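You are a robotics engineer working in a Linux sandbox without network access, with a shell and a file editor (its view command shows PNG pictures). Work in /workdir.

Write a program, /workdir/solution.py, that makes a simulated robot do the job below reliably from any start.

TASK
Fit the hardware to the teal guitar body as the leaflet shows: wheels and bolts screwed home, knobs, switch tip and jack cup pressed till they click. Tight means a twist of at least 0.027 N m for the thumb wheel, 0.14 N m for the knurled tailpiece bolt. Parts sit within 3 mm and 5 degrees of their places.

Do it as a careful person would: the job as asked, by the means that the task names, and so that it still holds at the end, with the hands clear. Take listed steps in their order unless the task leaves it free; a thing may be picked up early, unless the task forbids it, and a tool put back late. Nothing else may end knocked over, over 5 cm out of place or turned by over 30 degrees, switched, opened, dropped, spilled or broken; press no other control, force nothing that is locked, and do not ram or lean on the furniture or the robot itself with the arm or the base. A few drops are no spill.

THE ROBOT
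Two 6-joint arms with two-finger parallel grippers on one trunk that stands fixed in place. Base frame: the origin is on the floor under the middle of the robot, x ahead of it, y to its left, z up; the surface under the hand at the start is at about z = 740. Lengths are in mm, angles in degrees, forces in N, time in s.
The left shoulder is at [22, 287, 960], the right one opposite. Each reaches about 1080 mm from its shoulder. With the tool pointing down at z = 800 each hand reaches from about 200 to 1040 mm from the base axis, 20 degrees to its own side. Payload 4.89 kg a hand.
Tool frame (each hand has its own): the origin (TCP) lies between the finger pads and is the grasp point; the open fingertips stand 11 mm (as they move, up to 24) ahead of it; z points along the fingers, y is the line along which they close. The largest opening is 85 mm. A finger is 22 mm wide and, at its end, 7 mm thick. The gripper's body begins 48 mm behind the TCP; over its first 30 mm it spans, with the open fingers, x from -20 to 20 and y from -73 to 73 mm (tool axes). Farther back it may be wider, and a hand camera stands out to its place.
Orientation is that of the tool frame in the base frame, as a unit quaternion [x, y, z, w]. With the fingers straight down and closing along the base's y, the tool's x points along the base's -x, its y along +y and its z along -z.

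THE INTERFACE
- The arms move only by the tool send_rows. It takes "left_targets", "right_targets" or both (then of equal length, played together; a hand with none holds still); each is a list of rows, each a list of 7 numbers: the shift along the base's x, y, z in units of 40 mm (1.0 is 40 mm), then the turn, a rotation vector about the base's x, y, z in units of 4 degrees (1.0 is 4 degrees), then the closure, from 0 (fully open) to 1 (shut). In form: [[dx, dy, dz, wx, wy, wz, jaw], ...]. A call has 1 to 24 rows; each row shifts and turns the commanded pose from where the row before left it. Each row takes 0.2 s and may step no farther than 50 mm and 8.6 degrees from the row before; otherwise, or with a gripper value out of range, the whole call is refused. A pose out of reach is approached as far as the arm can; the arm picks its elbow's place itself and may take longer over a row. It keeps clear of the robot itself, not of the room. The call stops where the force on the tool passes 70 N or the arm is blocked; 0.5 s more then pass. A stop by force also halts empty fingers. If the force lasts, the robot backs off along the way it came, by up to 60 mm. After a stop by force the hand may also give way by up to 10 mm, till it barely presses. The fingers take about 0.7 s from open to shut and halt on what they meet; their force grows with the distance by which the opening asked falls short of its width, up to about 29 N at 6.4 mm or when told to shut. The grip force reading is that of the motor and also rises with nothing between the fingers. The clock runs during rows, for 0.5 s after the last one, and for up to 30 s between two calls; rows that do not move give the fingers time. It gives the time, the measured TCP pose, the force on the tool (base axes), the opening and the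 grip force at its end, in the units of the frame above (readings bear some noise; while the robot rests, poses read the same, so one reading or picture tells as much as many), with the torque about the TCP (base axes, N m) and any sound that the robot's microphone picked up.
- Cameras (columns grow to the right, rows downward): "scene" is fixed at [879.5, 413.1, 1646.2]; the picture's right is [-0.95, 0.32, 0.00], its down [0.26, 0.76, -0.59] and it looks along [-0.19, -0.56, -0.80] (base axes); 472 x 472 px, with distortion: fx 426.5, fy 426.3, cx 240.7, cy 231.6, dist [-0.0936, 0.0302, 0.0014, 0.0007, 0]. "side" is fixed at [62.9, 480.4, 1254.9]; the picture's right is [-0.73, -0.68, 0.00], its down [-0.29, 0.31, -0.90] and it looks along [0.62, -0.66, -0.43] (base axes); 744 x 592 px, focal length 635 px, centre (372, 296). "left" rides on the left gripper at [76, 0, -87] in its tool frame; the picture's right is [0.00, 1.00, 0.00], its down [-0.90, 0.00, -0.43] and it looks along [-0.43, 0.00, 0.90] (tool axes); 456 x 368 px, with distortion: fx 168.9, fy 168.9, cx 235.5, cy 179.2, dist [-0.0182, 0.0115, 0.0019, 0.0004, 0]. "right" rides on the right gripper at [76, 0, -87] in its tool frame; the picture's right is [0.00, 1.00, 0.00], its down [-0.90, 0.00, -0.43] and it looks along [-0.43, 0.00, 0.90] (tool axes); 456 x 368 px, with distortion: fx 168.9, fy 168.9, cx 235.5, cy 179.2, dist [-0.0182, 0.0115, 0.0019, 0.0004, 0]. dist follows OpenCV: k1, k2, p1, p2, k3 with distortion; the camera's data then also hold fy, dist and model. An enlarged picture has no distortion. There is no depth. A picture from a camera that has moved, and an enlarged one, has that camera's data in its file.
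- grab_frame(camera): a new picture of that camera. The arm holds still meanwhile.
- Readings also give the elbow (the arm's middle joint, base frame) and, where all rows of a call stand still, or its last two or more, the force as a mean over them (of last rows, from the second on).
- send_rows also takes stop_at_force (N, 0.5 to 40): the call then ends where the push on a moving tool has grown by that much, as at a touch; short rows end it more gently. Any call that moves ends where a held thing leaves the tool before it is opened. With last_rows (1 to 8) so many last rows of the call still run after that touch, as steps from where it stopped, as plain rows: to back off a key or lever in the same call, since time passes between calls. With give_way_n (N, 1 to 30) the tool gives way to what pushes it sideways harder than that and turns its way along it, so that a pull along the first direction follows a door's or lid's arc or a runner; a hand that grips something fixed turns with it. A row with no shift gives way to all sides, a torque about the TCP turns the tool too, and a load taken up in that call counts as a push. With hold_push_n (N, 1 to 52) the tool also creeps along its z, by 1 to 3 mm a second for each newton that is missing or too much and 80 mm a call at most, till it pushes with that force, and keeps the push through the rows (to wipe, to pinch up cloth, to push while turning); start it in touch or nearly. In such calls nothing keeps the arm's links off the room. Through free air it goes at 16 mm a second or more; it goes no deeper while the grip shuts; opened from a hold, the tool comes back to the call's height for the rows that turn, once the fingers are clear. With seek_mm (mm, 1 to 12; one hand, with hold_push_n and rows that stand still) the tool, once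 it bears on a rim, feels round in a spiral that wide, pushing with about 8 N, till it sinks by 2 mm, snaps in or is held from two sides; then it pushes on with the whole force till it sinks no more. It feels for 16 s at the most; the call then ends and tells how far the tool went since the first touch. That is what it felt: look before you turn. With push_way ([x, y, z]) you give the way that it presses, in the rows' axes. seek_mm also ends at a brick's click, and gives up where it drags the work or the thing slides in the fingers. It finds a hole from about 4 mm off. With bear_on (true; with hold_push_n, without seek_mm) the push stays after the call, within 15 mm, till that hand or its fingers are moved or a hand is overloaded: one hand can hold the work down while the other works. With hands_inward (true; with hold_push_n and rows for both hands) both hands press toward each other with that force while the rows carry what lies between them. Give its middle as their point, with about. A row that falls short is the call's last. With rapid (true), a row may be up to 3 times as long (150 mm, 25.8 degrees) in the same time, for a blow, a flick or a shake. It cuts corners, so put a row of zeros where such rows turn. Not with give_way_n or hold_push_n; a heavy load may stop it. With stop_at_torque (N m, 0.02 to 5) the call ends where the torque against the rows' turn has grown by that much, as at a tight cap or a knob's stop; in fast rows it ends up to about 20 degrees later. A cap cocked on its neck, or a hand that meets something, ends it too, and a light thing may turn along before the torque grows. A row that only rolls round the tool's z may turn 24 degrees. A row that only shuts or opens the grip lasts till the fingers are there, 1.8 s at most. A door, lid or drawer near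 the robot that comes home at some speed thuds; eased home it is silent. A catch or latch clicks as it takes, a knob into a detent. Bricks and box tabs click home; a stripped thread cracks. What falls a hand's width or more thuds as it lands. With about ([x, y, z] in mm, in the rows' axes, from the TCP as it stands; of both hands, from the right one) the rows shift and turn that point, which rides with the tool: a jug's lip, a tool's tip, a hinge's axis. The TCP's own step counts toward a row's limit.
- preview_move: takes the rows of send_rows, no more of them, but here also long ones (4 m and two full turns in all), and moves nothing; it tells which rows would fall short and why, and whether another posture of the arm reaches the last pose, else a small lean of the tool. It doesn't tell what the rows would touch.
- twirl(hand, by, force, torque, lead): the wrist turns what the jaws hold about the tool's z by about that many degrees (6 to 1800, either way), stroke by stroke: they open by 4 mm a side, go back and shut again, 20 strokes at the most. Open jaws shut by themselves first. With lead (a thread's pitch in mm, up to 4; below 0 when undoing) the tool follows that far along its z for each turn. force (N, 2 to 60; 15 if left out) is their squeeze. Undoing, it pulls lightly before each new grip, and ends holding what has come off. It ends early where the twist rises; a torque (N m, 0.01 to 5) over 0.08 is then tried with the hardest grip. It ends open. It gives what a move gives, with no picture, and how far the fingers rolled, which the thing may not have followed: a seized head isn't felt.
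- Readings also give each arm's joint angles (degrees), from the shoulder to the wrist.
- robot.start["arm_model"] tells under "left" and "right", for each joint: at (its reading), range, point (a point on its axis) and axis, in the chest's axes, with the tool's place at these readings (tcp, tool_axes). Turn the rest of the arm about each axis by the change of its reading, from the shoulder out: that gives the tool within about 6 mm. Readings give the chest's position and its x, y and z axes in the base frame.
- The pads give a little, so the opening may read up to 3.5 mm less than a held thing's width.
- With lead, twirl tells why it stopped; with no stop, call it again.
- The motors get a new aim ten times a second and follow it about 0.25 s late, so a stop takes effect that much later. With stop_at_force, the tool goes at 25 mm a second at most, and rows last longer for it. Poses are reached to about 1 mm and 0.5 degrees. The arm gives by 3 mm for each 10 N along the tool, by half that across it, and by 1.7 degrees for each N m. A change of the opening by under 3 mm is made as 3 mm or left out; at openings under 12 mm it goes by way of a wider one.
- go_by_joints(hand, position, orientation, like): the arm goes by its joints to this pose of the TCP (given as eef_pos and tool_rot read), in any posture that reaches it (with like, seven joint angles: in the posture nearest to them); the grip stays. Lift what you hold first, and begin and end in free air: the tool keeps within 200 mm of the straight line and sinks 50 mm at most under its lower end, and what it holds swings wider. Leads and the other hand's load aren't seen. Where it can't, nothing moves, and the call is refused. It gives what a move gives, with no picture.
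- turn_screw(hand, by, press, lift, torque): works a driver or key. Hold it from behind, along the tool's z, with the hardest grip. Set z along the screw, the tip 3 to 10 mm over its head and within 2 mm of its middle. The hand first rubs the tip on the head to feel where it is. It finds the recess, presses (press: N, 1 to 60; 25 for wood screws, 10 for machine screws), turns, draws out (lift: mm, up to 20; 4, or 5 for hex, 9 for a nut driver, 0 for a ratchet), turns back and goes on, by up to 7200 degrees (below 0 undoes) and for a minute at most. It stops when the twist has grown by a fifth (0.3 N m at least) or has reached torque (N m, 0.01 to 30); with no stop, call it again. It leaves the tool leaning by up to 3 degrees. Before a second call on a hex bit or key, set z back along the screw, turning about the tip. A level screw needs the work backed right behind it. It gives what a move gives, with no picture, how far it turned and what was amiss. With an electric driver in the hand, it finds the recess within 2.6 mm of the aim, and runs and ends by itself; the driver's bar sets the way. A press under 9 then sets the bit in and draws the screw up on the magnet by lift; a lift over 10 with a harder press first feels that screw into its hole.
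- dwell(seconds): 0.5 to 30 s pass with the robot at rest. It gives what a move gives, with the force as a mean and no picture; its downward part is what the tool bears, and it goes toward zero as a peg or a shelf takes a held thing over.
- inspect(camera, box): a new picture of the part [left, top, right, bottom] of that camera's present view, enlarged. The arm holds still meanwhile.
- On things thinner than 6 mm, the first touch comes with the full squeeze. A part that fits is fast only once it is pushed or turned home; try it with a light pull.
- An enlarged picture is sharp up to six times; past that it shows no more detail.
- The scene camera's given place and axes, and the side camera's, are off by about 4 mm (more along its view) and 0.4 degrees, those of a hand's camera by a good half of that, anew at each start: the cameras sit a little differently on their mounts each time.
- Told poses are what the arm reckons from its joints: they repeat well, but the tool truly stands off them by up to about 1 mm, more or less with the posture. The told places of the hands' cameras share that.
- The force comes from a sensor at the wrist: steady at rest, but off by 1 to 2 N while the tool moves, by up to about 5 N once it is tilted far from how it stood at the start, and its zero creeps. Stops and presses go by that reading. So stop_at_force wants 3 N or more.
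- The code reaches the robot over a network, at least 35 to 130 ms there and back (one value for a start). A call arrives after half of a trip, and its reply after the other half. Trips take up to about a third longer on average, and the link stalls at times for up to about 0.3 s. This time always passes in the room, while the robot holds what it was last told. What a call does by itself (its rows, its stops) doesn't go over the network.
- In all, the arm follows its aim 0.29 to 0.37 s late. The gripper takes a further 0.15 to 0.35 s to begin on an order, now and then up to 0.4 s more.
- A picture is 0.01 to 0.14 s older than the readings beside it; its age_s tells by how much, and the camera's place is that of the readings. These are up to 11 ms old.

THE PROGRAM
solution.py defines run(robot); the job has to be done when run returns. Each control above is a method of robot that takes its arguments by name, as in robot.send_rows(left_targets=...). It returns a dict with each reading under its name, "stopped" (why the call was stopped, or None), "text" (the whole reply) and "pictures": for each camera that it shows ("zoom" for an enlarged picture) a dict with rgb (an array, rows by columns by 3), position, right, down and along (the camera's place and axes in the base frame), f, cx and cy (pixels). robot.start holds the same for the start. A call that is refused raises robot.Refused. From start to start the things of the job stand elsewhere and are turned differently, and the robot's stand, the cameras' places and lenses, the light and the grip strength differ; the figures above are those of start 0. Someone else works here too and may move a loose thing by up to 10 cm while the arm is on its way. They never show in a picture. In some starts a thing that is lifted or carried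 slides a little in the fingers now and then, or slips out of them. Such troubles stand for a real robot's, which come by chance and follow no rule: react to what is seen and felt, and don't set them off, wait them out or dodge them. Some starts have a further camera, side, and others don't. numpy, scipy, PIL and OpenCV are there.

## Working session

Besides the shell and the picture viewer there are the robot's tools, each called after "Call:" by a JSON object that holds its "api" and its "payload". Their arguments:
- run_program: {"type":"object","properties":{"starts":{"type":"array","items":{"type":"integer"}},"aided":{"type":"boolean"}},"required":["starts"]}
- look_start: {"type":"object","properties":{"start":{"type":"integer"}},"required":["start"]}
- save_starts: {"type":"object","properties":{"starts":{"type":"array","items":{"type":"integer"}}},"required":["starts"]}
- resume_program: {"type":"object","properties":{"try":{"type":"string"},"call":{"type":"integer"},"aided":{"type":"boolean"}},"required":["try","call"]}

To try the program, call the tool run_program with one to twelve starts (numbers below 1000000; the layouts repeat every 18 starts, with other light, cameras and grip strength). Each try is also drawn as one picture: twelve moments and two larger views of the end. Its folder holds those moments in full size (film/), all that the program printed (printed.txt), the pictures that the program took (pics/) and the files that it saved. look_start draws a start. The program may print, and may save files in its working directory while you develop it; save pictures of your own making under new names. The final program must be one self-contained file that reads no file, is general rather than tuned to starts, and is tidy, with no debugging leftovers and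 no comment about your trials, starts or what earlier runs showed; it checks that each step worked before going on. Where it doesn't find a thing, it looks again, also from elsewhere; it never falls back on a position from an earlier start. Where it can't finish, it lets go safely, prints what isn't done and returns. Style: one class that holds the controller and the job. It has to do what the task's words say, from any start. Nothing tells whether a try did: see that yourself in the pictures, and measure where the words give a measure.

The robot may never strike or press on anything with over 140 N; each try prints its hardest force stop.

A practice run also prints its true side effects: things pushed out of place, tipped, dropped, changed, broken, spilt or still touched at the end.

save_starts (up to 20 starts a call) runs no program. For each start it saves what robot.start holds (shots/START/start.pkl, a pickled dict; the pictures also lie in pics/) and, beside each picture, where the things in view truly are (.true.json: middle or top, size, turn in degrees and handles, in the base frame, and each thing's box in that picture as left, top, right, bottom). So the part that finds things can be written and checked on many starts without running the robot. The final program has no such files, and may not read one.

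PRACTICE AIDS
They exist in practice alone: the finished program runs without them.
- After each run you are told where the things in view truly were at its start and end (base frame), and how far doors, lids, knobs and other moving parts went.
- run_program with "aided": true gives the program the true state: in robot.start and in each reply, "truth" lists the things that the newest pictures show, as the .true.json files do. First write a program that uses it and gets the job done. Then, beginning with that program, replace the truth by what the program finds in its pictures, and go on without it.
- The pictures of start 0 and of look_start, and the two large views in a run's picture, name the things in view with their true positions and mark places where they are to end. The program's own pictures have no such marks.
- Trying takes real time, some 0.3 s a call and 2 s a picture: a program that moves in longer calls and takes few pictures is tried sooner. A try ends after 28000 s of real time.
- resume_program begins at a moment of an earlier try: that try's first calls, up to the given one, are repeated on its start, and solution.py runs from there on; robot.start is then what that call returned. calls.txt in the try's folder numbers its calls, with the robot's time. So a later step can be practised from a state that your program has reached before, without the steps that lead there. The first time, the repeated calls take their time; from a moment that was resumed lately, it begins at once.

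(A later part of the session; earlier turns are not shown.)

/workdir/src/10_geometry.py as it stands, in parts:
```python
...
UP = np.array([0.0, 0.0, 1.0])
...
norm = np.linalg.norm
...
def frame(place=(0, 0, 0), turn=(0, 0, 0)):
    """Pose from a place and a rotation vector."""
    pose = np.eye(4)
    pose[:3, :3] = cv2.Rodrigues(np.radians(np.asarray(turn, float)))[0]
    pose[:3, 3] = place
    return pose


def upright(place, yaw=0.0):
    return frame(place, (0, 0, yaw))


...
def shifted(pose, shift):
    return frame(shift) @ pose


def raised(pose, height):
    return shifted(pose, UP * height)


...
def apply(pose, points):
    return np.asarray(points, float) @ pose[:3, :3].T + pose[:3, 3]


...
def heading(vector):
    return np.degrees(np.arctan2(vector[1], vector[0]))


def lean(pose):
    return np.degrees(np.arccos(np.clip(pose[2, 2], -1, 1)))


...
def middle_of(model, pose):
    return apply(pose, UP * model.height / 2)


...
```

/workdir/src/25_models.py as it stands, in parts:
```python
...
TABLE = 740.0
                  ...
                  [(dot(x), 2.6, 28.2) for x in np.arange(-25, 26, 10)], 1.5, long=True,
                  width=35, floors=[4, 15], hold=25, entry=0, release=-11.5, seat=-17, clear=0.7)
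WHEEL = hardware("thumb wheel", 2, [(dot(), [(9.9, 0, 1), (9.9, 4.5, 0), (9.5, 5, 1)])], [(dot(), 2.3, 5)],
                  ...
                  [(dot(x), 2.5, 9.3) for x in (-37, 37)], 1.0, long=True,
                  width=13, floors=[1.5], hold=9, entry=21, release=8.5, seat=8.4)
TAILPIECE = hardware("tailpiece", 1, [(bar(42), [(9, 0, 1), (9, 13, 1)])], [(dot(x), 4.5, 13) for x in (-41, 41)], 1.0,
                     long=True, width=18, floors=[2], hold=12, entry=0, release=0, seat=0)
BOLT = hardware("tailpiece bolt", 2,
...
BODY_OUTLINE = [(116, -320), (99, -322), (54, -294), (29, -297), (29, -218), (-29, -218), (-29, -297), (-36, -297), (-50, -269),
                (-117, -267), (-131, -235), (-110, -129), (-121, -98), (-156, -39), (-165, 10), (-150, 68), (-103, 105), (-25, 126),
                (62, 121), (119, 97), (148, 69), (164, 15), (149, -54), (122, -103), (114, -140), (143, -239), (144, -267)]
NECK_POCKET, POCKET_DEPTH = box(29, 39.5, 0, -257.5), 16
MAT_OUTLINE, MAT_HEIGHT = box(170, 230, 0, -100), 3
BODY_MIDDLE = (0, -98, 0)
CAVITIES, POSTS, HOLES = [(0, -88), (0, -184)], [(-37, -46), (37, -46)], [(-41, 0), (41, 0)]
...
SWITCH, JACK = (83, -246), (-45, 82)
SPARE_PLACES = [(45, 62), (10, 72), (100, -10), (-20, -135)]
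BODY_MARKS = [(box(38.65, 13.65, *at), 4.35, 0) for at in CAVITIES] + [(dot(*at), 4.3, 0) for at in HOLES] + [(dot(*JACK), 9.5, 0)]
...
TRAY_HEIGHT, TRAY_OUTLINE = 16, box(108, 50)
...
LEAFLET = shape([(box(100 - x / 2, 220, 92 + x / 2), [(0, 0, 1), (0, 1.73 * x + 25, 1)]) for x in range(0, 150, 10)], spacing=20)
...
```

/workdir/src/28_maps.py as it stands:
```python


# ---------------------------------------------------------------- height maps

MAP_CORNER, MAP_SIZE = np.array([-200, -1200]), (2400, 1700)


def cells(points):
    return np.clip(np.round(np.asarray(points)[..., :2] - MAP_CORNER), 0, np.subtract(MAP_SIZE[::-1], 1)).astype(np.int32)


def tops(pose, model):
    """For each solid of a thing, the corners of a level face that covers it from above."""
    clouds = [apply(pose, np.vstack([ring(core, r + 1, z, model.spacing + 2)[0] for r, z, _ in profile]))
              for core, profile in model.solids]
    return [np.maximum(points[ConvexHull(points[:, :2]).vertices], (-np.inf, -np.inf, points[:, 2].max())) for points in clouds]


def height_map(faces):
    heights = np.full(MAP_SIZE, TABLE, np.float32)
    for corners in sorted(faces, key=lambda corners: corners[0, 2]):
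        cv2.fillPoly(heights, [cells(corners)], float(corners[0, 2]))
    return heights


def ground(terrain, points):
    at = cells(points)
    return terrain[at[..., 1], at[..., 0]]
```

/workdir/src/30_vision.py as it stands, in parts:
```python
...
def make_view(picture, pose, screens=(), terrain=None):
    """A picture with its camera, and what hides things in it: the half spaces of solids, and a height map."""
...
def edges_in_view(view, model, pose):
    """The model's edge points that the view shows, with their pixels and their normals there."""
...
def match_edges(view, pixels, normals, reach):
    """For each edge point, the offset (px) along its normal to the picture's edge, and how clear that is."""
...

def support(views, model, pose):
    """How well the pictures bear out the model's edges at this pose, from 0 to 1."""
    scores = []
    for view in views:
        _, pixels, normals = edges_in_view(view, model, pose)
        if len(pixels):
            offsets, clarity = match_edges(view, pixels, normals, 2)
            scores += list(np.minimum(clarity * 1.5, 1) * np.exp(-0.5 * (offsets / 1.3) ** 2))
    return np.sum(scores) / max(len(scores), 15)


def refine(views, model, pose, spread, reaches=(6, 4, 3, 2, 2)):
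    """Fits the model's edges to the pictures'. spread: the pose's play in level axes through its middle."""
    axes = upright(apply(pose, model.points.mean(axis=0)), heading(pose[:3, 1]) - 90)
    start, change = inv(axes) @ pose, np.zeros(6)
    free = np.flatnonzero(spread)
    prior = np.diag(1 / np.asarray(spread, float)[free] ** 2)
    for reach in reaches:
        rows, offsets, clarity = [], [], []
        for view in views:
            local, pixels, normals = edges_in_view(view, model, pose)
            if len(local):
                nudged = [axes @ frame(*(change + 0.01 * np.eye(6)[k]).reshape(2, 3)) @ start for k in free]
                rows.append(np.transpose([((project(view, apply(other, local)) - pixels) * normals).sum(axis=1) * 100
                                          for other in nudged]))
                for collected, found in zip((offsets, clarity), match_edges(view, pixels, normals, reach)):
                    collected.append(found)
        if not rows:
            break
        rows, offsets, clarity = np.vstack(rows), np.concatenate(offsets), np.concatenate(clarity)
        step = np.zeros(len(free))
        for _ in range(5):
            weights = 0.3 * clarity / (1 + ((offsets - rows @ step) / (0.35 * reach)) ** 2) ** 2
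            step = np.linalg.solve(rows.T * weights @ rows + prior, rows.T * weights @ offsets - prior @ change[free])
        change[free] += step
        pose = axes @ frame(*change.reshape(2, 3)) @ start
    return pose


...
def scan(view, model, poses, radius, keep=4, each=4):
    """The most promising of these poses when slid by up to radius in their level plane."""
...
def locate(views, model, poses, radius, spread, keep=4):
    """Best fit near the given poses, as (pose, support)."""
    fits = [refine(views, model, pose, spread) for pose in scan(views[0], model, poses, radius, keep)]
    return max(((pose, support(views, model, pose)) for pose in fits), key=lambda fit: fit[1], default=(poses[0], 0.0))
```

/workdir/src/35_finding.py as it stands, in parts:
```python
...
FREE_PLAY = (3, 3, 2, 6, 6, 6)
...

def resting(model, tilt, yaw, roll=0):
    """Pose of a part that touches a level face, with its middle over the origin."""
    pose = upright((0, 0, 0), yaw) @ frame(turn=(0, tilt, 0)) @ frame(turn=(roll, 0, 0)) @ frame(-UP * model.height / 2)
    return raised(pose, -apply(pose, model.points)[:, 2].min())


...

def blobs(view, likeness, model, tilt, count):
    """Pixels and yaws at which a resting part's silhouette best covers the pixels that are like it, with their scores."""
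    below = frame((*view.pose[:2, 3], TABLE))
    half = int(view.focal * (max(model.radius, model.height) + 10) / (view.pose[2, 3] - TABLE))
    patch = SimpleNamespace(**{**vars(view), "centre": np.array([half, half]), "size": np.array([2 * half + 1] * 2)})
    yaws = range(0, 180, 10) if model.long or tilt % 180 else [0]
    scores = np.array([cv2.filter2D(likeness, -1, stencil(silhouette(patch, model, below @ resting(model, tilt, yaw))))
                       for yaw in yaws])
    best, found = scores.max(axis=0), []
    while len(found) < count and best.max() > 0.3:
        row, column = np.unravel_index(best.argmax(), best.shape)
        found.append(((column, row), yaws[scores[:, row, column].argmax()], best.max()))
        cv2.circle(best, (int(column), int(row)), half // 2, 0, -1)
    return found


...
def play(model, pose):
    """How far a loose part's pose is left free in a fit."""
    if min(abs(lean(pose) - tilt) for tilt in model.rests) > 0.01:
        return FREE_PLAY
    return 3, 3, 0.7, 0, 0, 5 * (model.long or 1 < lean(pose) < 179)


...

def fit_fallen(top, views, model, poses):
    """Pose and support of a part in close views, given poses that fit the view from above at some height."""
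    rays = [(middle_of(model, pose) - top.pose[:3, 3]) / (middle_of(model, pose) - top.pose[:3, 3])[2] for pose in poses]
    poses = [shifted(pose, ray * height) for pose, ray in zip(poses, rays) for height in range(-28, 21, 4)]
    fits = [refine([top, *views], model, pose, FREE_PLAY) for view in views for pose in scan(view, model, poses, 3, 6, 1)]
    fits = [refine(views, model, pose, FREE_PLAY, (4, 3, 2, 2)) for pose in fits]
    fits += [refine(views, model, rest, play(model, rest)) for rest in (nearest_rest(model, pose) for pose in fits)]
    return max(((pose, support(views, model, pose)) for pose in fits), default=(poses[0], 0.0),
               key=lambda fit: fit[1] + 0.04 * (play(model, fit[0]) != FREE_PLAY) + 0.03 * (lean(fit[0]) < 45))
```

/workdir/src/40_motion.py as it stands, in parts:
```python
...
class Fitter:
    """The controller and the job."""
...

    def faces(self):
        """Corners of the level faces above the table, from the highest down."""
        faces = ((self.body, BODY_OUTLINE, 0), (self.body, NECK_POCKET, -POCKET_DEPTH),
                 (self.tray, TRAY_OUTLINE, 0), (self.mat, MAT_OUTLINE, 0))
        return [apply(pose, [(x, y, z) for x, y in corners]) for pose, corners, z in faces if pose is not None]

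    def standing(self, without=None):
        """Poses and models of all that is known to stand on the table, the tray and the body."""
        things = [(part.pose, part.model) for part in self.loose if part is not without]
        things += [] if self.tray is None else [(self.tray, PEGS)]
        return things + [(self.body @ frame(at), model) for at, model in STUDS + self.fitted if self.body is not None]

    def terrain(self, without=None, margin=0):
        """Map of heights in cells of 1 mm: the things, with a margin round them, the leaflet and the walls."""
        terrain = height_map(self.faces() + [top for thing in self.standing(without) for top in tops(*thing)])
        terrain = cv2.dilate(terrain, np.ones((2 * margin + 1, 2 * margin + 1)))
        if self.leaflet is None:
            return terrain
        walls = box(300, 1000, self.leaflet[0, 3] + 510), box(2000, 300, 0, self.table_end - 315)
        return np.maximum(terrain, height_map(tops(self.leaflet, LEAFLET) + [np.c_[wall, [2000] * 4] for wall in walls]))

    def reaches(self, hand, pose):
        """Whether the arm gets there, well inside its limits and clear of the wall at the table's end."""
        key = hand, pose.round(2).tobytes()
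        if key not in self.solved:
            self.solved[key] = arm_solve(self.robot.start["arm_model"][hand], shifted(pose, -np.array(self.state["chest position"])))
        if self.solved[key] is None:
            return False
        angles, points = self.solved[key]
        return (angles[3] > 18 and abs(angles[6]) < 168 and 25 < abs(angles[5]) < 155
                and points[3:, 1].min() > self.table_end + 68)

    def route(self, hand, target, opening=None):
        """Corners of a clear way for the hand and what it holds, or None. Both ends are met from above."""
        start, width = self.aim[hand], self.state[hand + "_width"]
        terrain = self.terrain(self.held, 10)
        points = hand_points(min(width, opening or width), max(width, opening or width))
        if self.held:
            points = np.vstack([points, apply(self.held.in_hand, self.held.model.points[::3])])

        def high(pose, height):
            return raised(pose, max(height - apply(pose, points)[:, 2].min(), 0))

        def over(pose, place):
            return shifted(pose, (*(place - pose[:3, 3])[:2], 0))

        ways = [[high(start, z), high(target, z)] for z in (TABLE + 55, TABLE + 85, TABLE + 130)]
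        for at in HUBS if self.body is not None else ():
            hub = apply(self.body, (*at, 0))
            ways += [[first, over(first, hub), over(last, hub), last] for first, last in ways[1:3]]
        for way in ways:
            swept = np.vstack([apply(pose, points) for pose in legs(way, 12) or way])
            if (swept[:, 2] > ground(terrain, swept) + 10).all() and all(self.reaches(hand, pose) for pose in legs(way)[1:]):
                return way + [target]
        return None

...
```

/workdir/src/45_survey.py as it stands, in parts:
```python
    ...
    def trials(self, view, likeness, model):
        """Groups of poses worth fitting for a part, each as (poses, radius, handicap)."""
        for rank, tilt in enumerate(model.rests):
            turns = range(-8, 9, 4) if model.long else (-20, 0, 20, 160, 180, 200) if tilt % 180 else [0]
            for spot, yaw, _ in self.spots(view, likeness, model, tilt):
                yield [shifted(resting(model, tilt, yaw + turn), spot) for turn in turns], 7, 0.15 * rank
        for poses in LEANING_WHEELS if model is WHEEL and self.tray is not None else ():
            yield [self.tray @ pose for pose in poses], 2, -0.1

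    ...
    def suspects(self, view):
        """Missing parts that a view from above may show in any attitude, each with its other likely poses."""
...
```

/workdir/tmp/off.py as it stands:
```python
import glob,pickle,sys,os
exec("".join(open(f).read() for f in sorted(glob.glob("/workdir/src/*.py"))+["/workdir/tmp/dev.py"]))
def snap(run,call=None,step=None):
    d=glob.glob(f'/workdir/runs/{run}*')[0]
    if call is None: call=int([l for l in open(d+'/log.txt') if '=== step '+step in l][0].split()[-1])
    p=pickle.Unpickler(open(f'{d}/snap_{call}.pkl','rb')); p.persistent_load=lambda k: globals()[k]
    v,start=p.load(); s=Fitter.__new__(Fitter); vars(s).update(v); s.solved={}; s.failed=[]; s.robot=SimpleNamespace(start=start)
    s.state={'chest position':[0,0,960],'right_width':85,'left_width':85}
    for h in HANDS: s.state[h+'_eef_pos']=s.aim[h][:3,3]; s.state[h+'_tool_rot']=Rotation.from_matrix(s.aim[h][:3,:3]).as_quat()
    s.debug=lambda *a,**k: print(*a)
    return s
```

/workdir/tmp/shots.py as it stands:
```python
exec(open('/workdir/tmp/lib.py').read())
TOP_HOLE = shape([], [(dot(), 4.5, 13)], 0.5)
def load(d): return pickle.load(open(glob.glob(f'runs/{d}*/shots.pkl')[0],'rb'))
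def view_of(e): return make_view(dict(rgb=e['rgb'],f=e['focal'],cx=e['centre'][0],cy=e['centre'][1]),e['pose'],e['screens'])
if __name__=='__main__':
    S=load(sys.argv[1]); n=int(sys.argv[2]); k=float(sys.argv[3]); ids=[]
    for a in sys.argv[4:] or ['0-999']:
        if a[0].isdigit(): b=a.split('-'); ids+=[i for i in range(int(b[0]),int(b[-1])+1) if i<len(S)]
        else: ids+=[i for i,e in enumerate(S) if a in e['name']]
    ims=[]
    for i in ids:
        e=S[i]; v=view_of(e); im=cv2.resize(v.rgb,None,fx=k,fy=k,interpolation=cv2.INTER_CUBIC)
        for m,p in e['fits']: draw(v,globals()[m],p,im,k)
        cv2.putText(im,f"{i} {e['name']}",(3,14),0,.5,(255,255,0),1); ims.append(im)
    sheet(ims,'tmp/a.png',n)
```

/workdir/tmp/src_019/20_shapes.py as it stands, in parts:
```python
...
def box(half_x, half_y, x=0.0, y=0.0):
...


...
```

View /workdir/tmp/a.png

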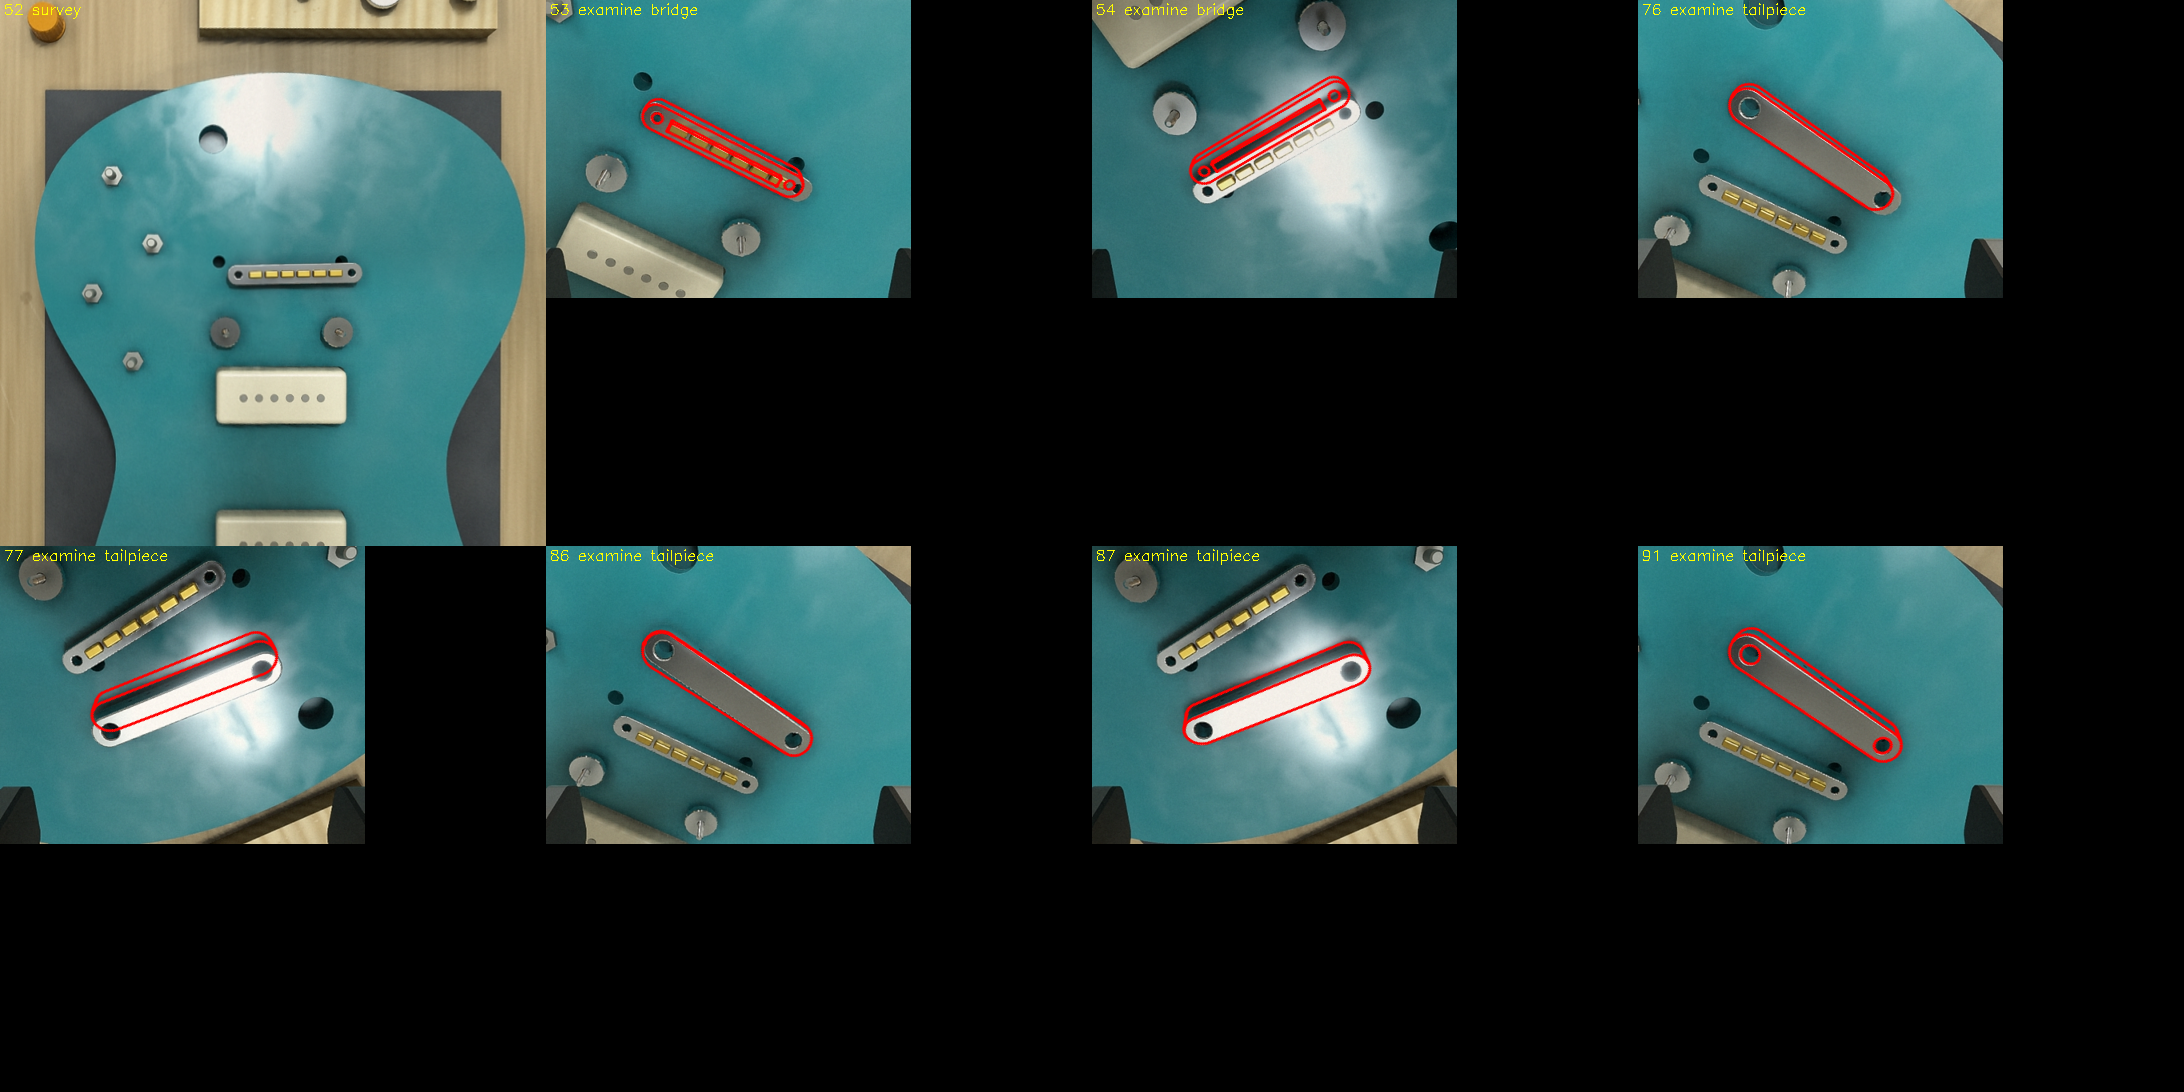

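```bash
cd /workdir && for d in runs/01[0-9]* runs/02*; do [ -f $d/log.txt ] && awk -v d=$(basename $d) '/=== step/{st=$3" "$4; n+=($(NF-2)==0||$NF==0)} /held thing left|slipped out/{ if(last!=NR-1) printf "%s[%s #%d] ", d, st, n; last=NR} END{if(last) print "of", n}' $d/log.txt; done; echo; for d in runs/01[6-9]* runs/02*; do echo -n "$(basename $d):$(grep -c 'step.* 0 call' $d/log.txt) "; done; echo; sed -n '/=== step thumb wheel 0/,$p' runs/022_start72/log.txt | cut -c1-170 | tail -32
```

```text
016_start54[pickup 0 #1] 016_start54[thumb wheel #3] 016_start54[thumb wheel #3] 016_start54[thumb wheel #4] 016_start54[thumb wheel #4] 016_start54[thumb wheel #4] of 4
016_start55[thumb wheel #3] 016_start55[thumb wheel #3] 016_start55[thumb wheel #4] of 7
016_start57[thumb wheel #3] 016_start57[thumb wheel #4] 016_start57[bridge 0 #5] of 5
019_start59[pickup 0 #2] of 7
019_start60[pickup 0 #2] 019_start60[thumb wheel #3] of 13
019_start62[pickup 0 #2] of 15
022_start86[pickup 0 #2] of 8

016_start54:0 016_start55:0 016_start56:0 016_start57:0 017_start55:0 018_start55:0 019_start56:15 019_start58:15 019_start59:7 019_start60:13 019_start61:7 019_start62:15 019_start64:15 019_start65:15 020_start56:0 021_start56:2 022_start72:3 022_start73:0 022_start75:3 022_start81:13 022_start84:3 022_start85:15 022_start86:8 022_start87:12 022_start88:3 022_start89:4 
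 === step thumb wheel 0 call 139
 plan left [32.78 20.   -0.  ] [744.62 132.54 786.84] 34.0 False 0.0
  #140 t260/4 r 11  [400.0, -362.2, 999.8] [0.1, -0.2, -0.2] F[0.6, 0.2, -0.6] Tz-0.02 w41.3 g0.0 
  #141 t263/3 l 13  [745.5, 132.8, 831.5] [32.4, 19.8, 0.1] F[0.2, -0.2, 0.8] Tz-0.03 w34.4 g0.1 
    off [ 0.88  0.26 -0.34] [ 0.22 -0.15 -0.38]
[35] sight thumb wheel [-0.05  1.13 -0.96] 16.92 [np.float64(0.47)]
  #143 t265/2 l 2  [743.2, 133.1, 800.2] [32.8, 16.1, -0.3] F[0.3, -0.4, 1.3] Tz-0.02 w34.4 g0.0 
  #144 t266/1 l 5 {'stop_at_force': 5} [743.2, 133.2, 786.4] [32.8, 16.1, -0.3] F[-0.1, -0.5, 0.8] Tz-0.02 w34.4 g0.0 
  #145 t268/2 l 1  [743.7, 133.5, 787.2] [32.8, 16.0, -0.3] F[1.8, -0.2, 3.2] Tz-0.03 w0.0 g29.2 
  #146 t269/2 l 1  [743.5, 132.4, 786.2] [32.8, 16.0, -0.3] F[0.6, -0.5, 0.7] Tz-0.02 w33.9 g0.1 
 TROUBLE the fingers did not close on it
 === step thumb wheel 1 call 146
  #147 t271/2 l 3  [743.2, 132.5, 826.2] [32.8, 15.9, -0.4] F[0.3, -0.5, 0.3] Tz-0.03 w33.9 g0.1 
  #148 t274/3 l 12  [480.0, 420.0, 1000.3] [0.1, 0.0, -0.2] F[0.5, -1.3, -0.1] Tz-0.01 w33.9 g0.0 
  #149 t277/2 r 13  [737.1, -173.6, 1095.0] [0.0, 0.0, 0.0] F[-0.1, 0.0, -0.2] Tz-0.02 w85.1 g0.1 
    off [ 0.61  0.34 -0.52] [0. 0. 0.]
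[36] body [0.21 0.3  1.18] 0.15 0.68 0.79
  #151 t282/4 r 9  [673.3, -121.5, 860.4] [-0.0, 0.1, -0.1] F[0.2, 0.2, -0.1] Tz0.0 w25.9 g0.1 
    off [ 0.11 -0.26  0.1 ] [-0.11  0.11 -0.  ]
[37] on site thumb wheel [-5.71 -1.05 11.12] -0.0 0.03
  #153 t286/2 r 11  [399.6, -361.7, 1000.2] [0.0, 0.0, 0.1] F[0.3, 0.3, -0.4] Tz-0.01 w25.9 g0.1 
  #154 t289/4 l 13  [765.9, 131.2, 1070.5] [-0.3, 0.2, 0.1] F[0.1, -0.8, 0.8] Tz-0.01 w85.1 g0.1 
    off [0.38 0.07 0.13] [ 0.11  0.23 -0.34]
[38] survey [741.4  131.63 740.  ]
```

```bash
cd /workdir && python - <<'E'
import pickle,glob
for r in ('022_start72','022_start88','022_start89','022_start85','022_start81'):
    S=pickle.load(open(f'runs/{r}/shots.pkl','rb'))
    for i,e in enumerate(S):
        if e['name'].startswith('sight thumb'):
            import numpy as np
            p=e['fits'][0][1]
            print(r,i,p[:3,3].round(1),round(np.degrees(np.arccos(min(1,p[2,2])))),[(t['centre'],t.get('tilt')) for t in e['truth'] if 'wheel' in t['name'] and 'centre' in t])
E
python tmp/shots.py 022_start72 3 1.2 35 38; cp tmp/a.png tmp/b.png;  python tmp/shots.py 022_start89 4 1 "sight thumb"; grep -h "enter thumb" runs/019*/log.txt runs/022*/log.txt | awk '{print $(NF-1)}' | sort | uniq -c
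```

```text
022_start72 35 [741.4 131.6 759.5] 17 [([730.0, 170.0, 766.0], 0), ([743.0, 132.0, 758.0], 0)]
022_start88 29 [691.8 131.  756.1] 0 [([680.0, 170.0, 766.0], 0), ([692.0, 131.0, 758.0], 0)]
022_start89 44 [643.4 131.3 756.4] 0 [([630.0, 170.0, 766.0], 0), ([643.0, 132.0, 758.0], 0)]
022_start89 49 [629.7 169.8 764.2] 0 [([630.0, 170.0, 766.0], 0), ([573.0, -120.0, 790.0], 0)]
022_start85 23 [685.2 129.8 760.1] 28 [([680.0, 170.0, 766.0], 0), ([685.0, 131.0, 763.0], 28)]
022_start85 25 [669.4  -1.8 785.3] 0 [([680.0, 170.0, 766.0], 0), ([669.0, -1.0, 787.0], 0)]
022_start85 31 [650.1 -63.7 785.2] 0 [([680.0, 170.0, 766.0], 0), ([650.0, -64.0, 787.0], 0)]
022_start85 36 [679.2 170.3 764.3] 0 [([680.0, 170.0, 766.0], 0), ([623.0, -120.0, 790.0], 0)]
022_start81 48 [779.7  70.2 764.2] 0 [([780.0, 120.0, 766.0], 0), ([780.0, 70.0, 766.0], 0)]
022_start81 59 [ 738.  -151.3  785.2] 0 [([780.0, 120.0, 766.0], 0), ([738.0, -151.0, 787.0], 0)]
022_start81 64 [779.7 120.1 764.2] 0 [([780.0, 120.0, 766.0], 0), ([723.0, -170.0, 790.0], 0)]
     34 0.0
      1 21.16
      1 25.15
      1 25.92
      1 26.92
```

View /workdir/tmp/b.png

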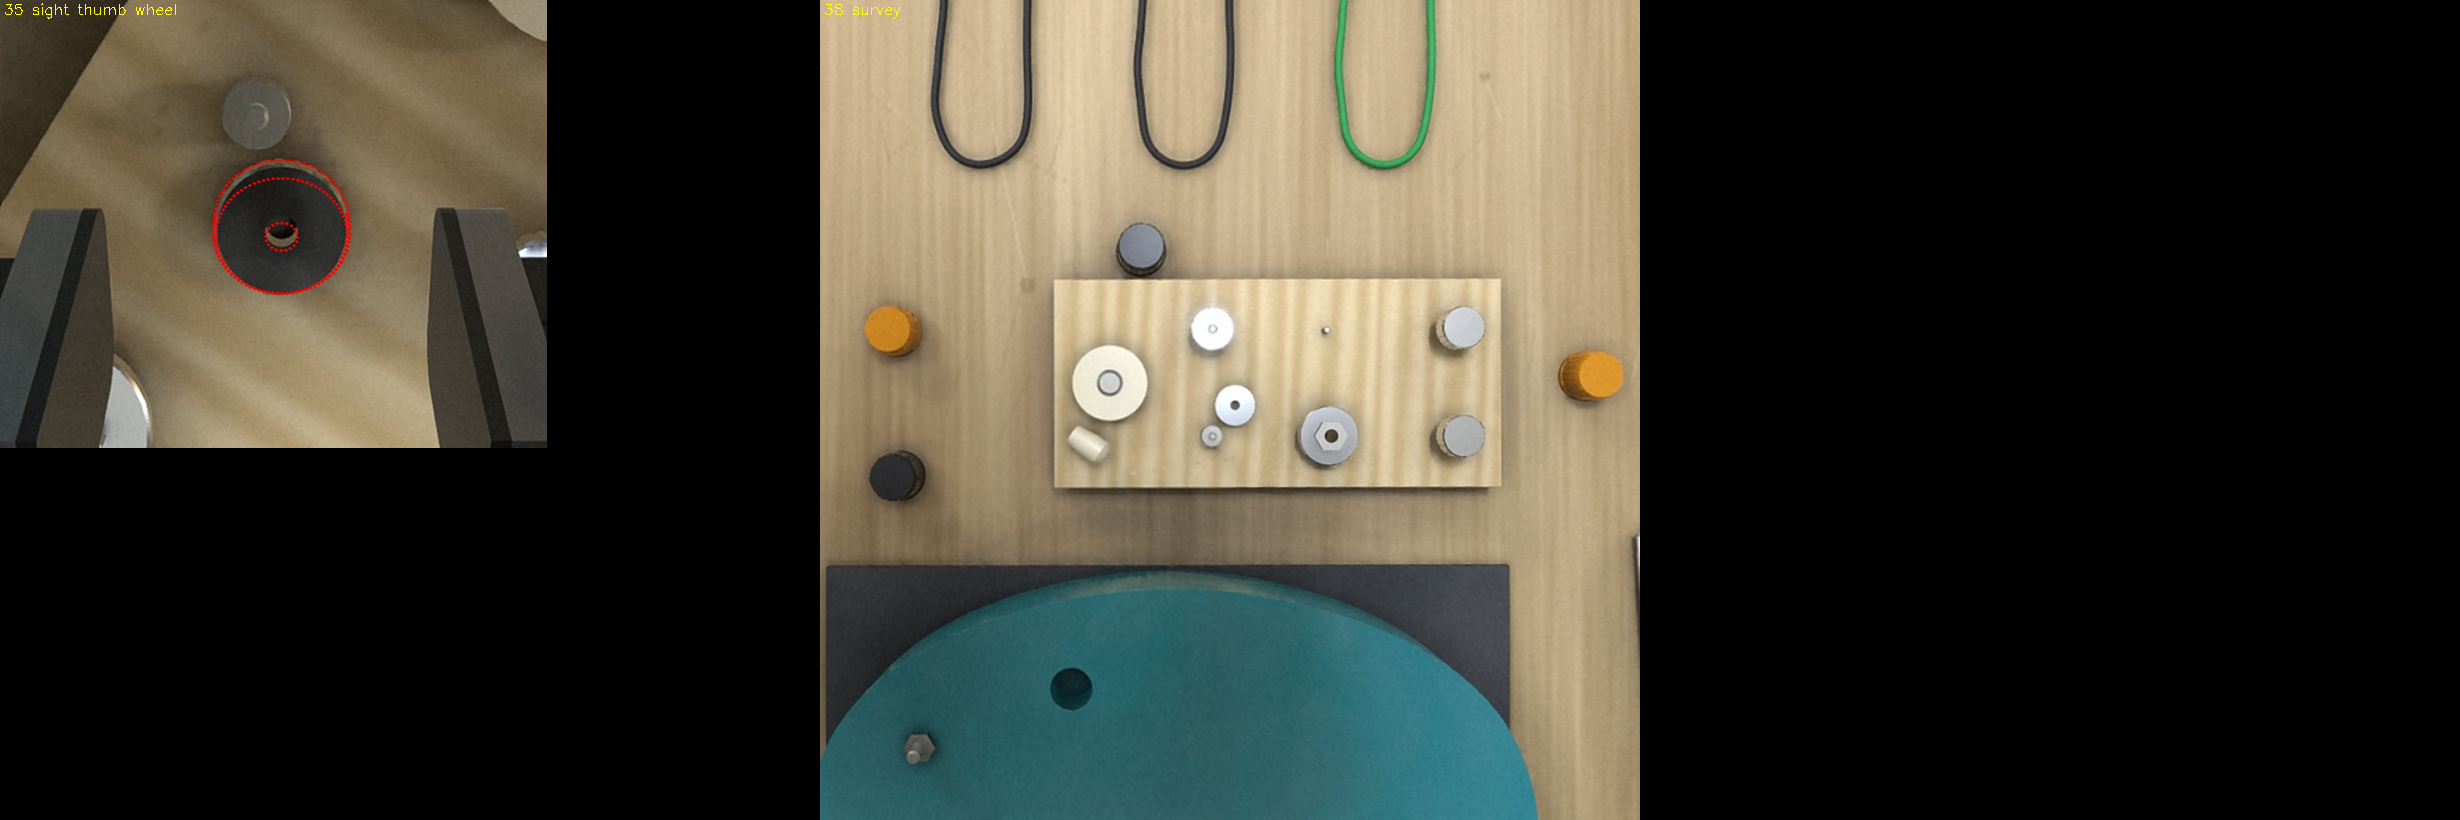

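```bash
cd /workdir && cp -r src tmp/src_022 && python - <<'E'
def sub(p,a,b,n=1):
    s=open(p).read(); assert s.count(a)>=1,(p,a); open(p,'w').write(s.replace(a,b))
def between(p,a,b,new):
    s=open(p).read(); i=s.index(a); j=s.index(b,i) if b else len(s); open(p,'w').write(s[:i]+new+s[j:])
p='src/30_vision.py'
between(p,'def support(','def refine(','''def edge_scores(views, model, pose):
    """How well the pictures bear out each of the model's edge points at this pose, from 0 to 1."""
    scores = []
    for view in views:
        _, pixels, normals = edges_in_view(view, model, pose)
        if len(pixels):
            offsets, clarity = match_edges(view, pixels, normals, 2)
            scores += list(np.minimum(clarity * 1.5, 1) * np.exp(-0.5 * (offsets / 1.3) ** 2))
    return np.array(scores)


def support(views, model, pose):
    scores = edge_scores(views, model, pose)
    return scores.sum() / max(len(scores), 15)


''')
p='src/28_maps.py'
sub(p,'''def height_map(faces):
    heights = np.full(MAP_SIZE, TABLE, np.float32)
    for corners in sorted(faces, key=lambda corners: corners[0, 2]):
''','''def height_map(faces, things):
    """Heights in cells of 1 mm of level faces, of which the first lie uppermost, and of things, each given as (pose, model)."""
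    heights = np.full(MAP_SIZE, TABLE, np.float32)
    for corners in faces[::-1] + sorted((top for thing in things for top in tops(*thing)), key=lambda top: top[0, 2]):
''')
open(p,'a').write('''

def clearance(terrain, points):
    """How far the points keep over the terrain; below zero, they sink into it."""
    return (points[:, 2] - ground(terrain, points)).min()


def grown(terrain, margin):
    """The terrain with its rises widened by a margin, or narrowed by one below zero."""
    return (cv2.dilate if margin > 0 else cv2.erode)(terrain, np.ones((2 * abs(margin) + 1,) * 2))
''')
p='src/40_motion.py'
between(p,'    def faces(self):','    def standing(','''    def faces(self):
        """Corners of the level faces above the table, the uppermost first."""
        faces = [(self.body, *face) for face in BODY_FACES] + [(self.tray, TRAY_OUTLINE, 0), (self.mat, MAT_OUTLINE, 0)]
        return [apply(pose, [(x, y, z) for x, y in corners]) for pose, corners, z in faces if pose is not None]

''')
between(p,'        terrain = height_map(self.faces()','    def reaches(','''        terrain = grown(height_map(self.faces(), self.standing(without)), margin)
        if self.leaflet is None:
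            return terrain
        walls = box(300, 1000, self.leaflet[0, 3] + 510), box(2000, 300, 0, self.table_end - 315)
        return np.maximum(terrain, height_map([], [(self.leaflet, LEAFLET)] + [(frame(), wall(corners)) for corners in walls]))

''')
sub(p,'''        walls = box(300, 1000, self.leaflet[0, 3] + 510), box(2000, 300, 0, self.table_end - 315)
        return np.maximum(terrain, height_map([], [(self.leaflet, LEAFLET)] + [(frame(), wall(corners)) for corners in walls]))
''','''        heights = np.maximum(terrain, height_map([], [(self.leaflet, LEAFLET)]))
        column, row = cells((self.leaflet[0, 3] + 210, self.table_end - 15))
        heights[:row] = heights[:, column:] = 2000
        return heights
''')
sub(p,"if (swept[:, 2] > ground(terrain, swept) + 10).all() and","if clearance(terrain, swept) > 10 and")
p='src/25_models.py'
sub(p,"NECK_POCKET, POCKET_DEPTH = box(29, 39.5, 0, -257.5), 16\n","")
sub(p,"SPARE_PLACES = [","BODY_FACES = [(box(42, 17, *at), -17) for at in CAVITIES] + [(BODY_OUTLINE, 0), (box(29, 39.5, 0, -257.5), -16)]\nSPARE_PLACES = [")
sub(p,"width=35, floors=[4, 15]","rests=(0, 90, 180), width=35, floors=[4, 15]")
sub(p,"width=13, floors=[1.5]","rests=(0, 90, 140), width=13, floors=[1.5]")
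sub(p,"long=True, width=18, floors=[2]","long=True, rests=(0, 90), width=18, floors=[2]")
p='src/35_finding.py'
between(p,'def resting(','def blobs(','''def resting(model, tilt, yaw, slope=0):
    """Pose of a part that touches a level face, with its middle over the origin. A long part tilts about its length."""
    turn = (tilt, 0, 0) if model.long else (0, tilt, 0)
    pose = upright((0, 0, 0), yaw) @ frame(turn=(0, slope, 0)) @ frame(turn=turn) @ frame(-UP * model.height / 2)
    return raised(pose, -apply(pose, model.points)[:, 2].min())


def attitudes(model, yaw):
    """Poses that cover the ways in which a fallen part can lie; a long one lies along about this yaw."""
    if model.long:
        return [resting(model, tilt, yaw + turn, slope) for tilt in range(0, 360, 18) for slope in range(-45, 46, 15) for turn in (-6, 0, 6)]
    tilts = {*model.rests, *range(0, 181 if len(model.rests) > 1 else 91, 15)}
    return [resting(model, tilt, yaw) for tilt in sorted(tilts) for yaw in (range(0, 360, 20) if tilt % 180 else [0])]


def settled(terrain, model, pose):
    """The pose, raised or lowered till the part touches the terrain."""
    return raised(pose, -clearance(terrain, apply(pose, model.points)))


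''')
between(p,'def fit_fallen(',None,'''def fit_rests(views, model, pose):
    """For each way in which a part can rest near a pose, the pose that fits the views best."""
    terrain, spot = grown(views[0].terrain, -5), middle_of(model, pose)
    for tilt in model.rests:
        yaws = range(0, 360, 20) if tilt % 180 else [0]
        if model.long:
            yaws = [heading(pose[:3, 0]) + end + turn for end in (0, 180) for turn in (-6, -3, 0, 3, 6)]
        poses = [settled(terrain, model, shifted(resting(model, tilt, yaw), spot)) for yaw in yaws]
        yield locate(views, model, poses, 12, play(model, poses[0]))[0]


def likeliest(views, model, poses):
    """Of the poses in which a part neither sinks in nor floats, the one with the most edges that show, and its support."""
    low, high = (grown(views[0].terrain, margin) for margin in (-5, 3))

    def evidence(pose):
        points = apply(pose, model.points)
        if clearance(low, points) < -3 or clearance(high, points) > 6:
            return -np.inf
        return (edge_scores(views, model, pose) - 0.3).sum() * (1 + 0.15 * (play(model, pose) != FREE_PLAY) + 0.05 * (lean(pose) < 45))

    best = max(poses, key=evidence)
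    return best, support(views, model, best) * (evidence(best) > 0)


def fit_fallen(top, views, model, poses):
    """Pose and support of a part in close views, given poses that fit the view from above at some height."""
    low, high = (grown(views[0].terrain, margin) for margin in (-5, 3))
    rays = [(middle_of(model, pose) - top.pose[:3, 3]) / (middle_of(model, pose) - top.pose[:3, 3])[2] for pose in poses]
    free = [shifted(pose, ray * height) for pose, ray in zip(poses, rays) for height in range(-48, 49, 3)]
    free = [pose for pose in free if clearance(low, points := apply(pose, model.points)) > -4 and clearance(high, points) < 4]
    fits = [refine([top, *views], model, pose, FREE_PLAY) for view in views for pose in scan(view, model, free, 3, 6, 1)]
    fits = [refine(views, model, pose, FREE_PLAY, (4, 3, 2, 2)) for pose in fits]
    return likeliest(views, model, [*fits, *fit_rests(views, model, likeliest(views, model, fits + poses[:1])[0])])
''')
p='src/45_survey.py'
sub(p,"for rank, tilt in enumerate(model.rests):","for rank, tilt in enumerate(model.rests[:1] if model.long else model.rests):")
E
cat > tmp/t6.py <<'E'
exec(open('/workdir/tmp/off.py').read())
import time
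from multiprocessing import Pool
def view_of(e,terrain=None): return make_view(dict(rgb=e['rgb'],f=e['focal'],cx=e['centre'][0],cy=e['centre'][1]),e['pose'],e['screens'],terrain)
def world(e):
    s=Fitter.__new__(Fitter); s.body,s.mat,s.tray,s.leaflet,s.table_end=e['world']; s.fitted=[(at,globals()[m]) for at,m in e['fitted']]
    s.loose=[SimpleNamespace(pose=p,model=globals()[m]) for p,m in e['loose']]; s.debug=lambda *a,**k:None; return s
def truth(e,m,c):
    T=[t for t in e['truth'] or [] if m.name.split()[-1] in t['name'] and 'centre' in t and not (m is TAILPIECE and 'bolt' in t['name'])]
    return min(T,key=lambda t:norm(np.array(t['centre'])[:2]-c[:2]))
def job(a):
    d,i=a; S=pickle.load(open(d+'/shots.pkl','rb')); e=S[i]; m=globals()[e['fits'][0][0]]; c=middle_of(m,e['fits'][0][1]); t0=time.time()
    j=max(k for k in range(i) if S[k]['name'].startswith('survey')); s=world(e); top=view_of(S[j]); ter=s.terrain()
    views=[view_of(x,ter) for x in S[i:i+2] if x['name'].startswith('examine') and x['fits'][0][1] is e['fits'][0][1]]
    sus=[p for p in s.suspects(top) if p.model is m and norm((middle_of(m,p.pose)-c)[:2])<30]
    if not sus: return f"{d[9:]} {i} {m.name} no suspect"
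    p=max(sus,key=lambda p:p.score); pose,sc=fit_fallen(top,views,m,[p.pose]+p.others); c=middle_of(m,pose); t=truth(e,m,c)
    return f"{d[9:]} {i} {m.name} sus {p.score:.2f} err {(c-t['centre']).round(1)} lean {lean(pose):.0f}/{t.get('tilt')} sc {sc:.2f} {time.time()-t0:.0f}s"
if __name__=='__main__':
    jobs=[]
    for d in sorted(sum((glob.glob('runs/'+a+'*') for a in sys.argv[1:]),[])):
        S=pickle.load(open(d+'/shots.pkl','rb'))
        jobs+=[(d,i) for i,e in enumerate(S) if e['name'].startswith('examine') and not (S[i-1]['name'].startswith('examine') and S[i-1]['fits'][0][1] is e['fits'][0][1])]
    for r in Pool(os.cpu_count()).imap(job,jobs): print(r,flush=True)
E
nproc; OMP_NUM_THREADS=1 OPENBLAS_NUM_THREADS=1 timeout 560 python tmp/t6.py 022 2>&1 | tail -70
```

```text
2
start72 21 pickup sus 1.94 err [-0.1 -0.9  0.2] lean 168/12 sc 0.95 6s
start75 21 pickup sus 1.95 err [ 0.5  0.2 -0.2] lean 168/12 sc 0.96 6s
start75 33 pickup sus 1.69 err [ 0.6 -0.4  0.7] lean 0/0 sc 0.98 4s
start81 21 pickup sus 1.97 err [ 0.1 -0.5  0.1] lean 0/0 sc 0.90 6s
start81 31 pickup sus 1.91 err [-0.1 -0.2  0.4] lean 90/90 sc 0.84 5s
start81 36 pickup sus 1.90 err [-0.1 -0.   0.5] lean 90/90 sc 0.84 5s
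start81 41 pickup sus 1.92 err [-0.4 -0.1  0.5] lean 90/90 sc 0.84 5s
start81 46 pickup sus 1.90 err [-0.3 -0.   0.5] lean 90/90 sc 0.86 5s
start81 52 thumb wheel sus 1.84 err [ 0.4 -0.2  0. ] lean 0/0 sc 0.70 2s
start81 57 thumb wheel sus 1.86 err [ 0.1 -0.3  0.6] lean 0/0 sc 0.70 2s
start81 73 bridge sus 1.42 err [ 0.5 -0.2 -0.7] lean 68/66 sc 0.69 8s
start81 78 bridge no suspect
start81 83 bridge sus 1.12 err [-253.  -246.3  -50.5] lean 140/66 sc 0.00 6s
start81 85 bridge sus 1.12 err [-245.7 -247.   -47.1] lean 143/66 sc 0.00 6s
start81 87 bridge sus 0.86 err [-152.9   58.7   -5.7] lean 140/66 sc 0.30 6s
start81 92 bridge sus 1.36 err [17.2  9.  -2.5] lean 68/66 sc 0.48 8s
start81 129 black knob sus 1.24 err [-0.5  0.2 -0.2] lean 94/93 sc 0.58 4s
start81 131 black knob sus 0.99 err [-74.9  43.2 -43.3] lean 83/93 sc 0.47 4s
start81 136 black knob sus 1.21 err [-0.5  0.1  0.2] lean 94/93 sc 0.56 4s
start81 141 black knob sus 1.15 err [-0.5  0.3  0.1] lean 94/93 sc 0.58 4s
start81 146 black knob sus 1.17 err [-0.6  0.3  0.1] lean 94/93 sc 0.58 4s
start81 148 black knob sus 0.99 err [-74.8  43.9 -44.9] lean 83/93 sc 0.45 4s
start84 19 pickup sus 1.93 err [ 0.2  0.1 -0. ] lean 0/0 sc 0.90 6s
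start85 29 thumb wheel sus 1.87 err [0.1 0.  0.4] lean 0/0 sc 0.68 2s
start85 45 bridge sus 1.66 err [-0.5  0.8  0.6] lean 0/0 sc 0.66 7s
start85 50 bridge sus 1.85 err [-0.3  0.6  0.2] lean 0/0 sc 0.66 6s
start85 55 bridge sus 1.85 err [-0.4  0.7  0.1] lean 0/0 sc 0.67 6s
start85 60 bridge sus 1.84 err [-0.4  0.9  0.2] lean 0/0 sc 0.66 6s
start85 66 tailpiece sus 1.51 err [87.9 55.  -7.5] lean 85/10 sc 0.46 5s
start85 71 tailpiece sus 1.50 err [ 0.4  0.3 -0.7] lean 10/10 sc 0.75 5s
start85 81 tailpiece bolt sus 1.17 err [0.  0.1 0.2] lean 74/73 sc 0.61 3s
start85 99 orange knob sus 1.50 err [-0.2 -0.2  0.2] lean 0/0 sc 0.72 4s
start85 133 switch tip sus 1.26 err [ -45.5 -189.6    3.7] lean 68/84 sc 0.45 3s
start85 138 switch tip sus 1.28 err [  25.9 -195.1    3.1] lean 23/84 sc 0.34 3s
start85 143 switch tip sus 1.19 err [ -50.5 -191.4    9.1] lean 18/84 sc 0.42 3s
start85 148 switch tip sus 1.29 err [  25.7 -194.5    3.7] lean 21/84 sc 0.38 3s
start86 25 pickup sus 1.85 err [0.6 1.  0.1] lean 0/0 sc 0.94 5s
start86 31 pickup sus 1.88 err [0.2 1.5 0.3] lean 0/0 sc 0.92 6s
start86 53 bridge sus 1.87 err [-0.3  1.2  0.6] lean 0/0 sc 0.66 6s
start86 58 bridge sus 1.88 err [-0.4  1.1  0.8] lean 0/0 sc 0.65 6s
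start86 63 bridge sus 1.89 err [-0.1  1.2  0.1] lean 0/0 sc 0.67 6s
start86 68 bridge sus 1.88 err [-0.3  1.2  0.4] lean 0/0 sc 0.66 7s
start86 76 tailpiece sus 1.84 err [-0.2  1.   0.2] lean 0/0 sc 0.61 5s
start86 81 tailpiece sus 1.61 err [-0.2 -0.9  1.6] lean 15/0 sc 0.69 5s
start86 86 tailpiece sus 1.59 err [ 0.2 -1.   1.3] lean 15/0 sc 0.67 5s
start86 91 tailpiece sus 1.85 err [-0.4 -1.1  1.5] lean 16/0 sc 0.66 5s
start86 111 tailpiece bolt sus 1.52 err [0.2 0.9 0.7] lean 1/0 sc 0.70 7s
start86 113 tailpiece sus 1.18 err [-253.8 -355.9  -38.4] lean 97/0 sc 0.53 5s
start86 115 tailpiece sus 1.04 err [-251.8   29.9  -44.5] lean 0/0 sc 0.00 5s
start86 146 tailpiece bolt sus 1.23 err [-28.9  95.4   8.6] lean 165/0 sc 0.00 8s
start86 148 tailpiece sus 0.33 err [ -54.9 -137.4   39. ] lean 71/0 sc 0.30 9s
start86 150 tailpiece sus 1.03 err [-256.9 -248.4  -25.2] lean 96/0 sc 0.59 8s
start86 153 tailpiece bolt sus 0.80 err [-89.3  74.3   2.2] lean 147/0 sc 0.00 7s
start86 156 tailpiece bolt sus 1.01 err [48.9 97.5 -1.2] lean 28/0 sc 0.00 8s
start86 159 tailpiece sus 1.06 err [-210.2 -335.3  -38.6] lean 99/0 sc 0.60 6s
start86 161 tailpiece sus 0.99 err [-144.7 -386.8  -34.9] lean 110/0 sc 0.00 6s
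start86 163 tailpiece bolt sus 0.96 err [-197.6  -38.4  -29.3] lean 14/0 sc 0.00 4s
start88 23 pickup sus 1.95 err [ 0.5 -0.2 -0.2] lean 0/0 sc 0.94 5s
start89 27 pickup sus 1.90 err [ 0.2 -0.3  0.1] lean 0/0 sc 0.89 10s
start89 32 pickup sus 1.94 err [ 0.1 -0.2  0.5] lean 0/0 sc 0.90 9s
start89 37 pickup sus 1.93 err [-0.  -0.3  0.6] lean 0/0 sc 0.88 9s
start89 42 pickup sus 1.93 err [ 0.2 -0.2  0.2] lean 0/0 sc 0.89 9s
```

```bash
cd /workdir && python tmp/shots.py 022_start86 4 0.7 112 113 114 115 149 150 151 159; cp tmp/a.png tmp/b.png; python tmp/shots.py 022_start81 4 0.7 72 73 74 128 129 130 131 132; python -c "
import cv2,numpy as np
a,b=cv2.imread('tmp/a.png'),cv2.imread('tmp/b.png'); cv2.imwrite('tmp/a.png',cv2.resize(np.vstack([a,b]),None,fx=.8,fy=.8))"
```

```text
Traceback (most recent call last):
  File "<string>", line 3, in <module>
    a,b=cv2.imread('tmp/a.png'),cv2.imread('tmp/b.png'); cv2.imwrite('tmp/a.png',cv2.resize(np.vstack([a,b]),None,fx=.8,fy=.8))
                                                                                            ~~~~~~~~~^^^^^^^
ValueError: all the input array dimensions except for the concatenation axis must match exactly, but along dimension 1, the array at index 0 has size 1912 and the array at index 1 has size 1276
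```

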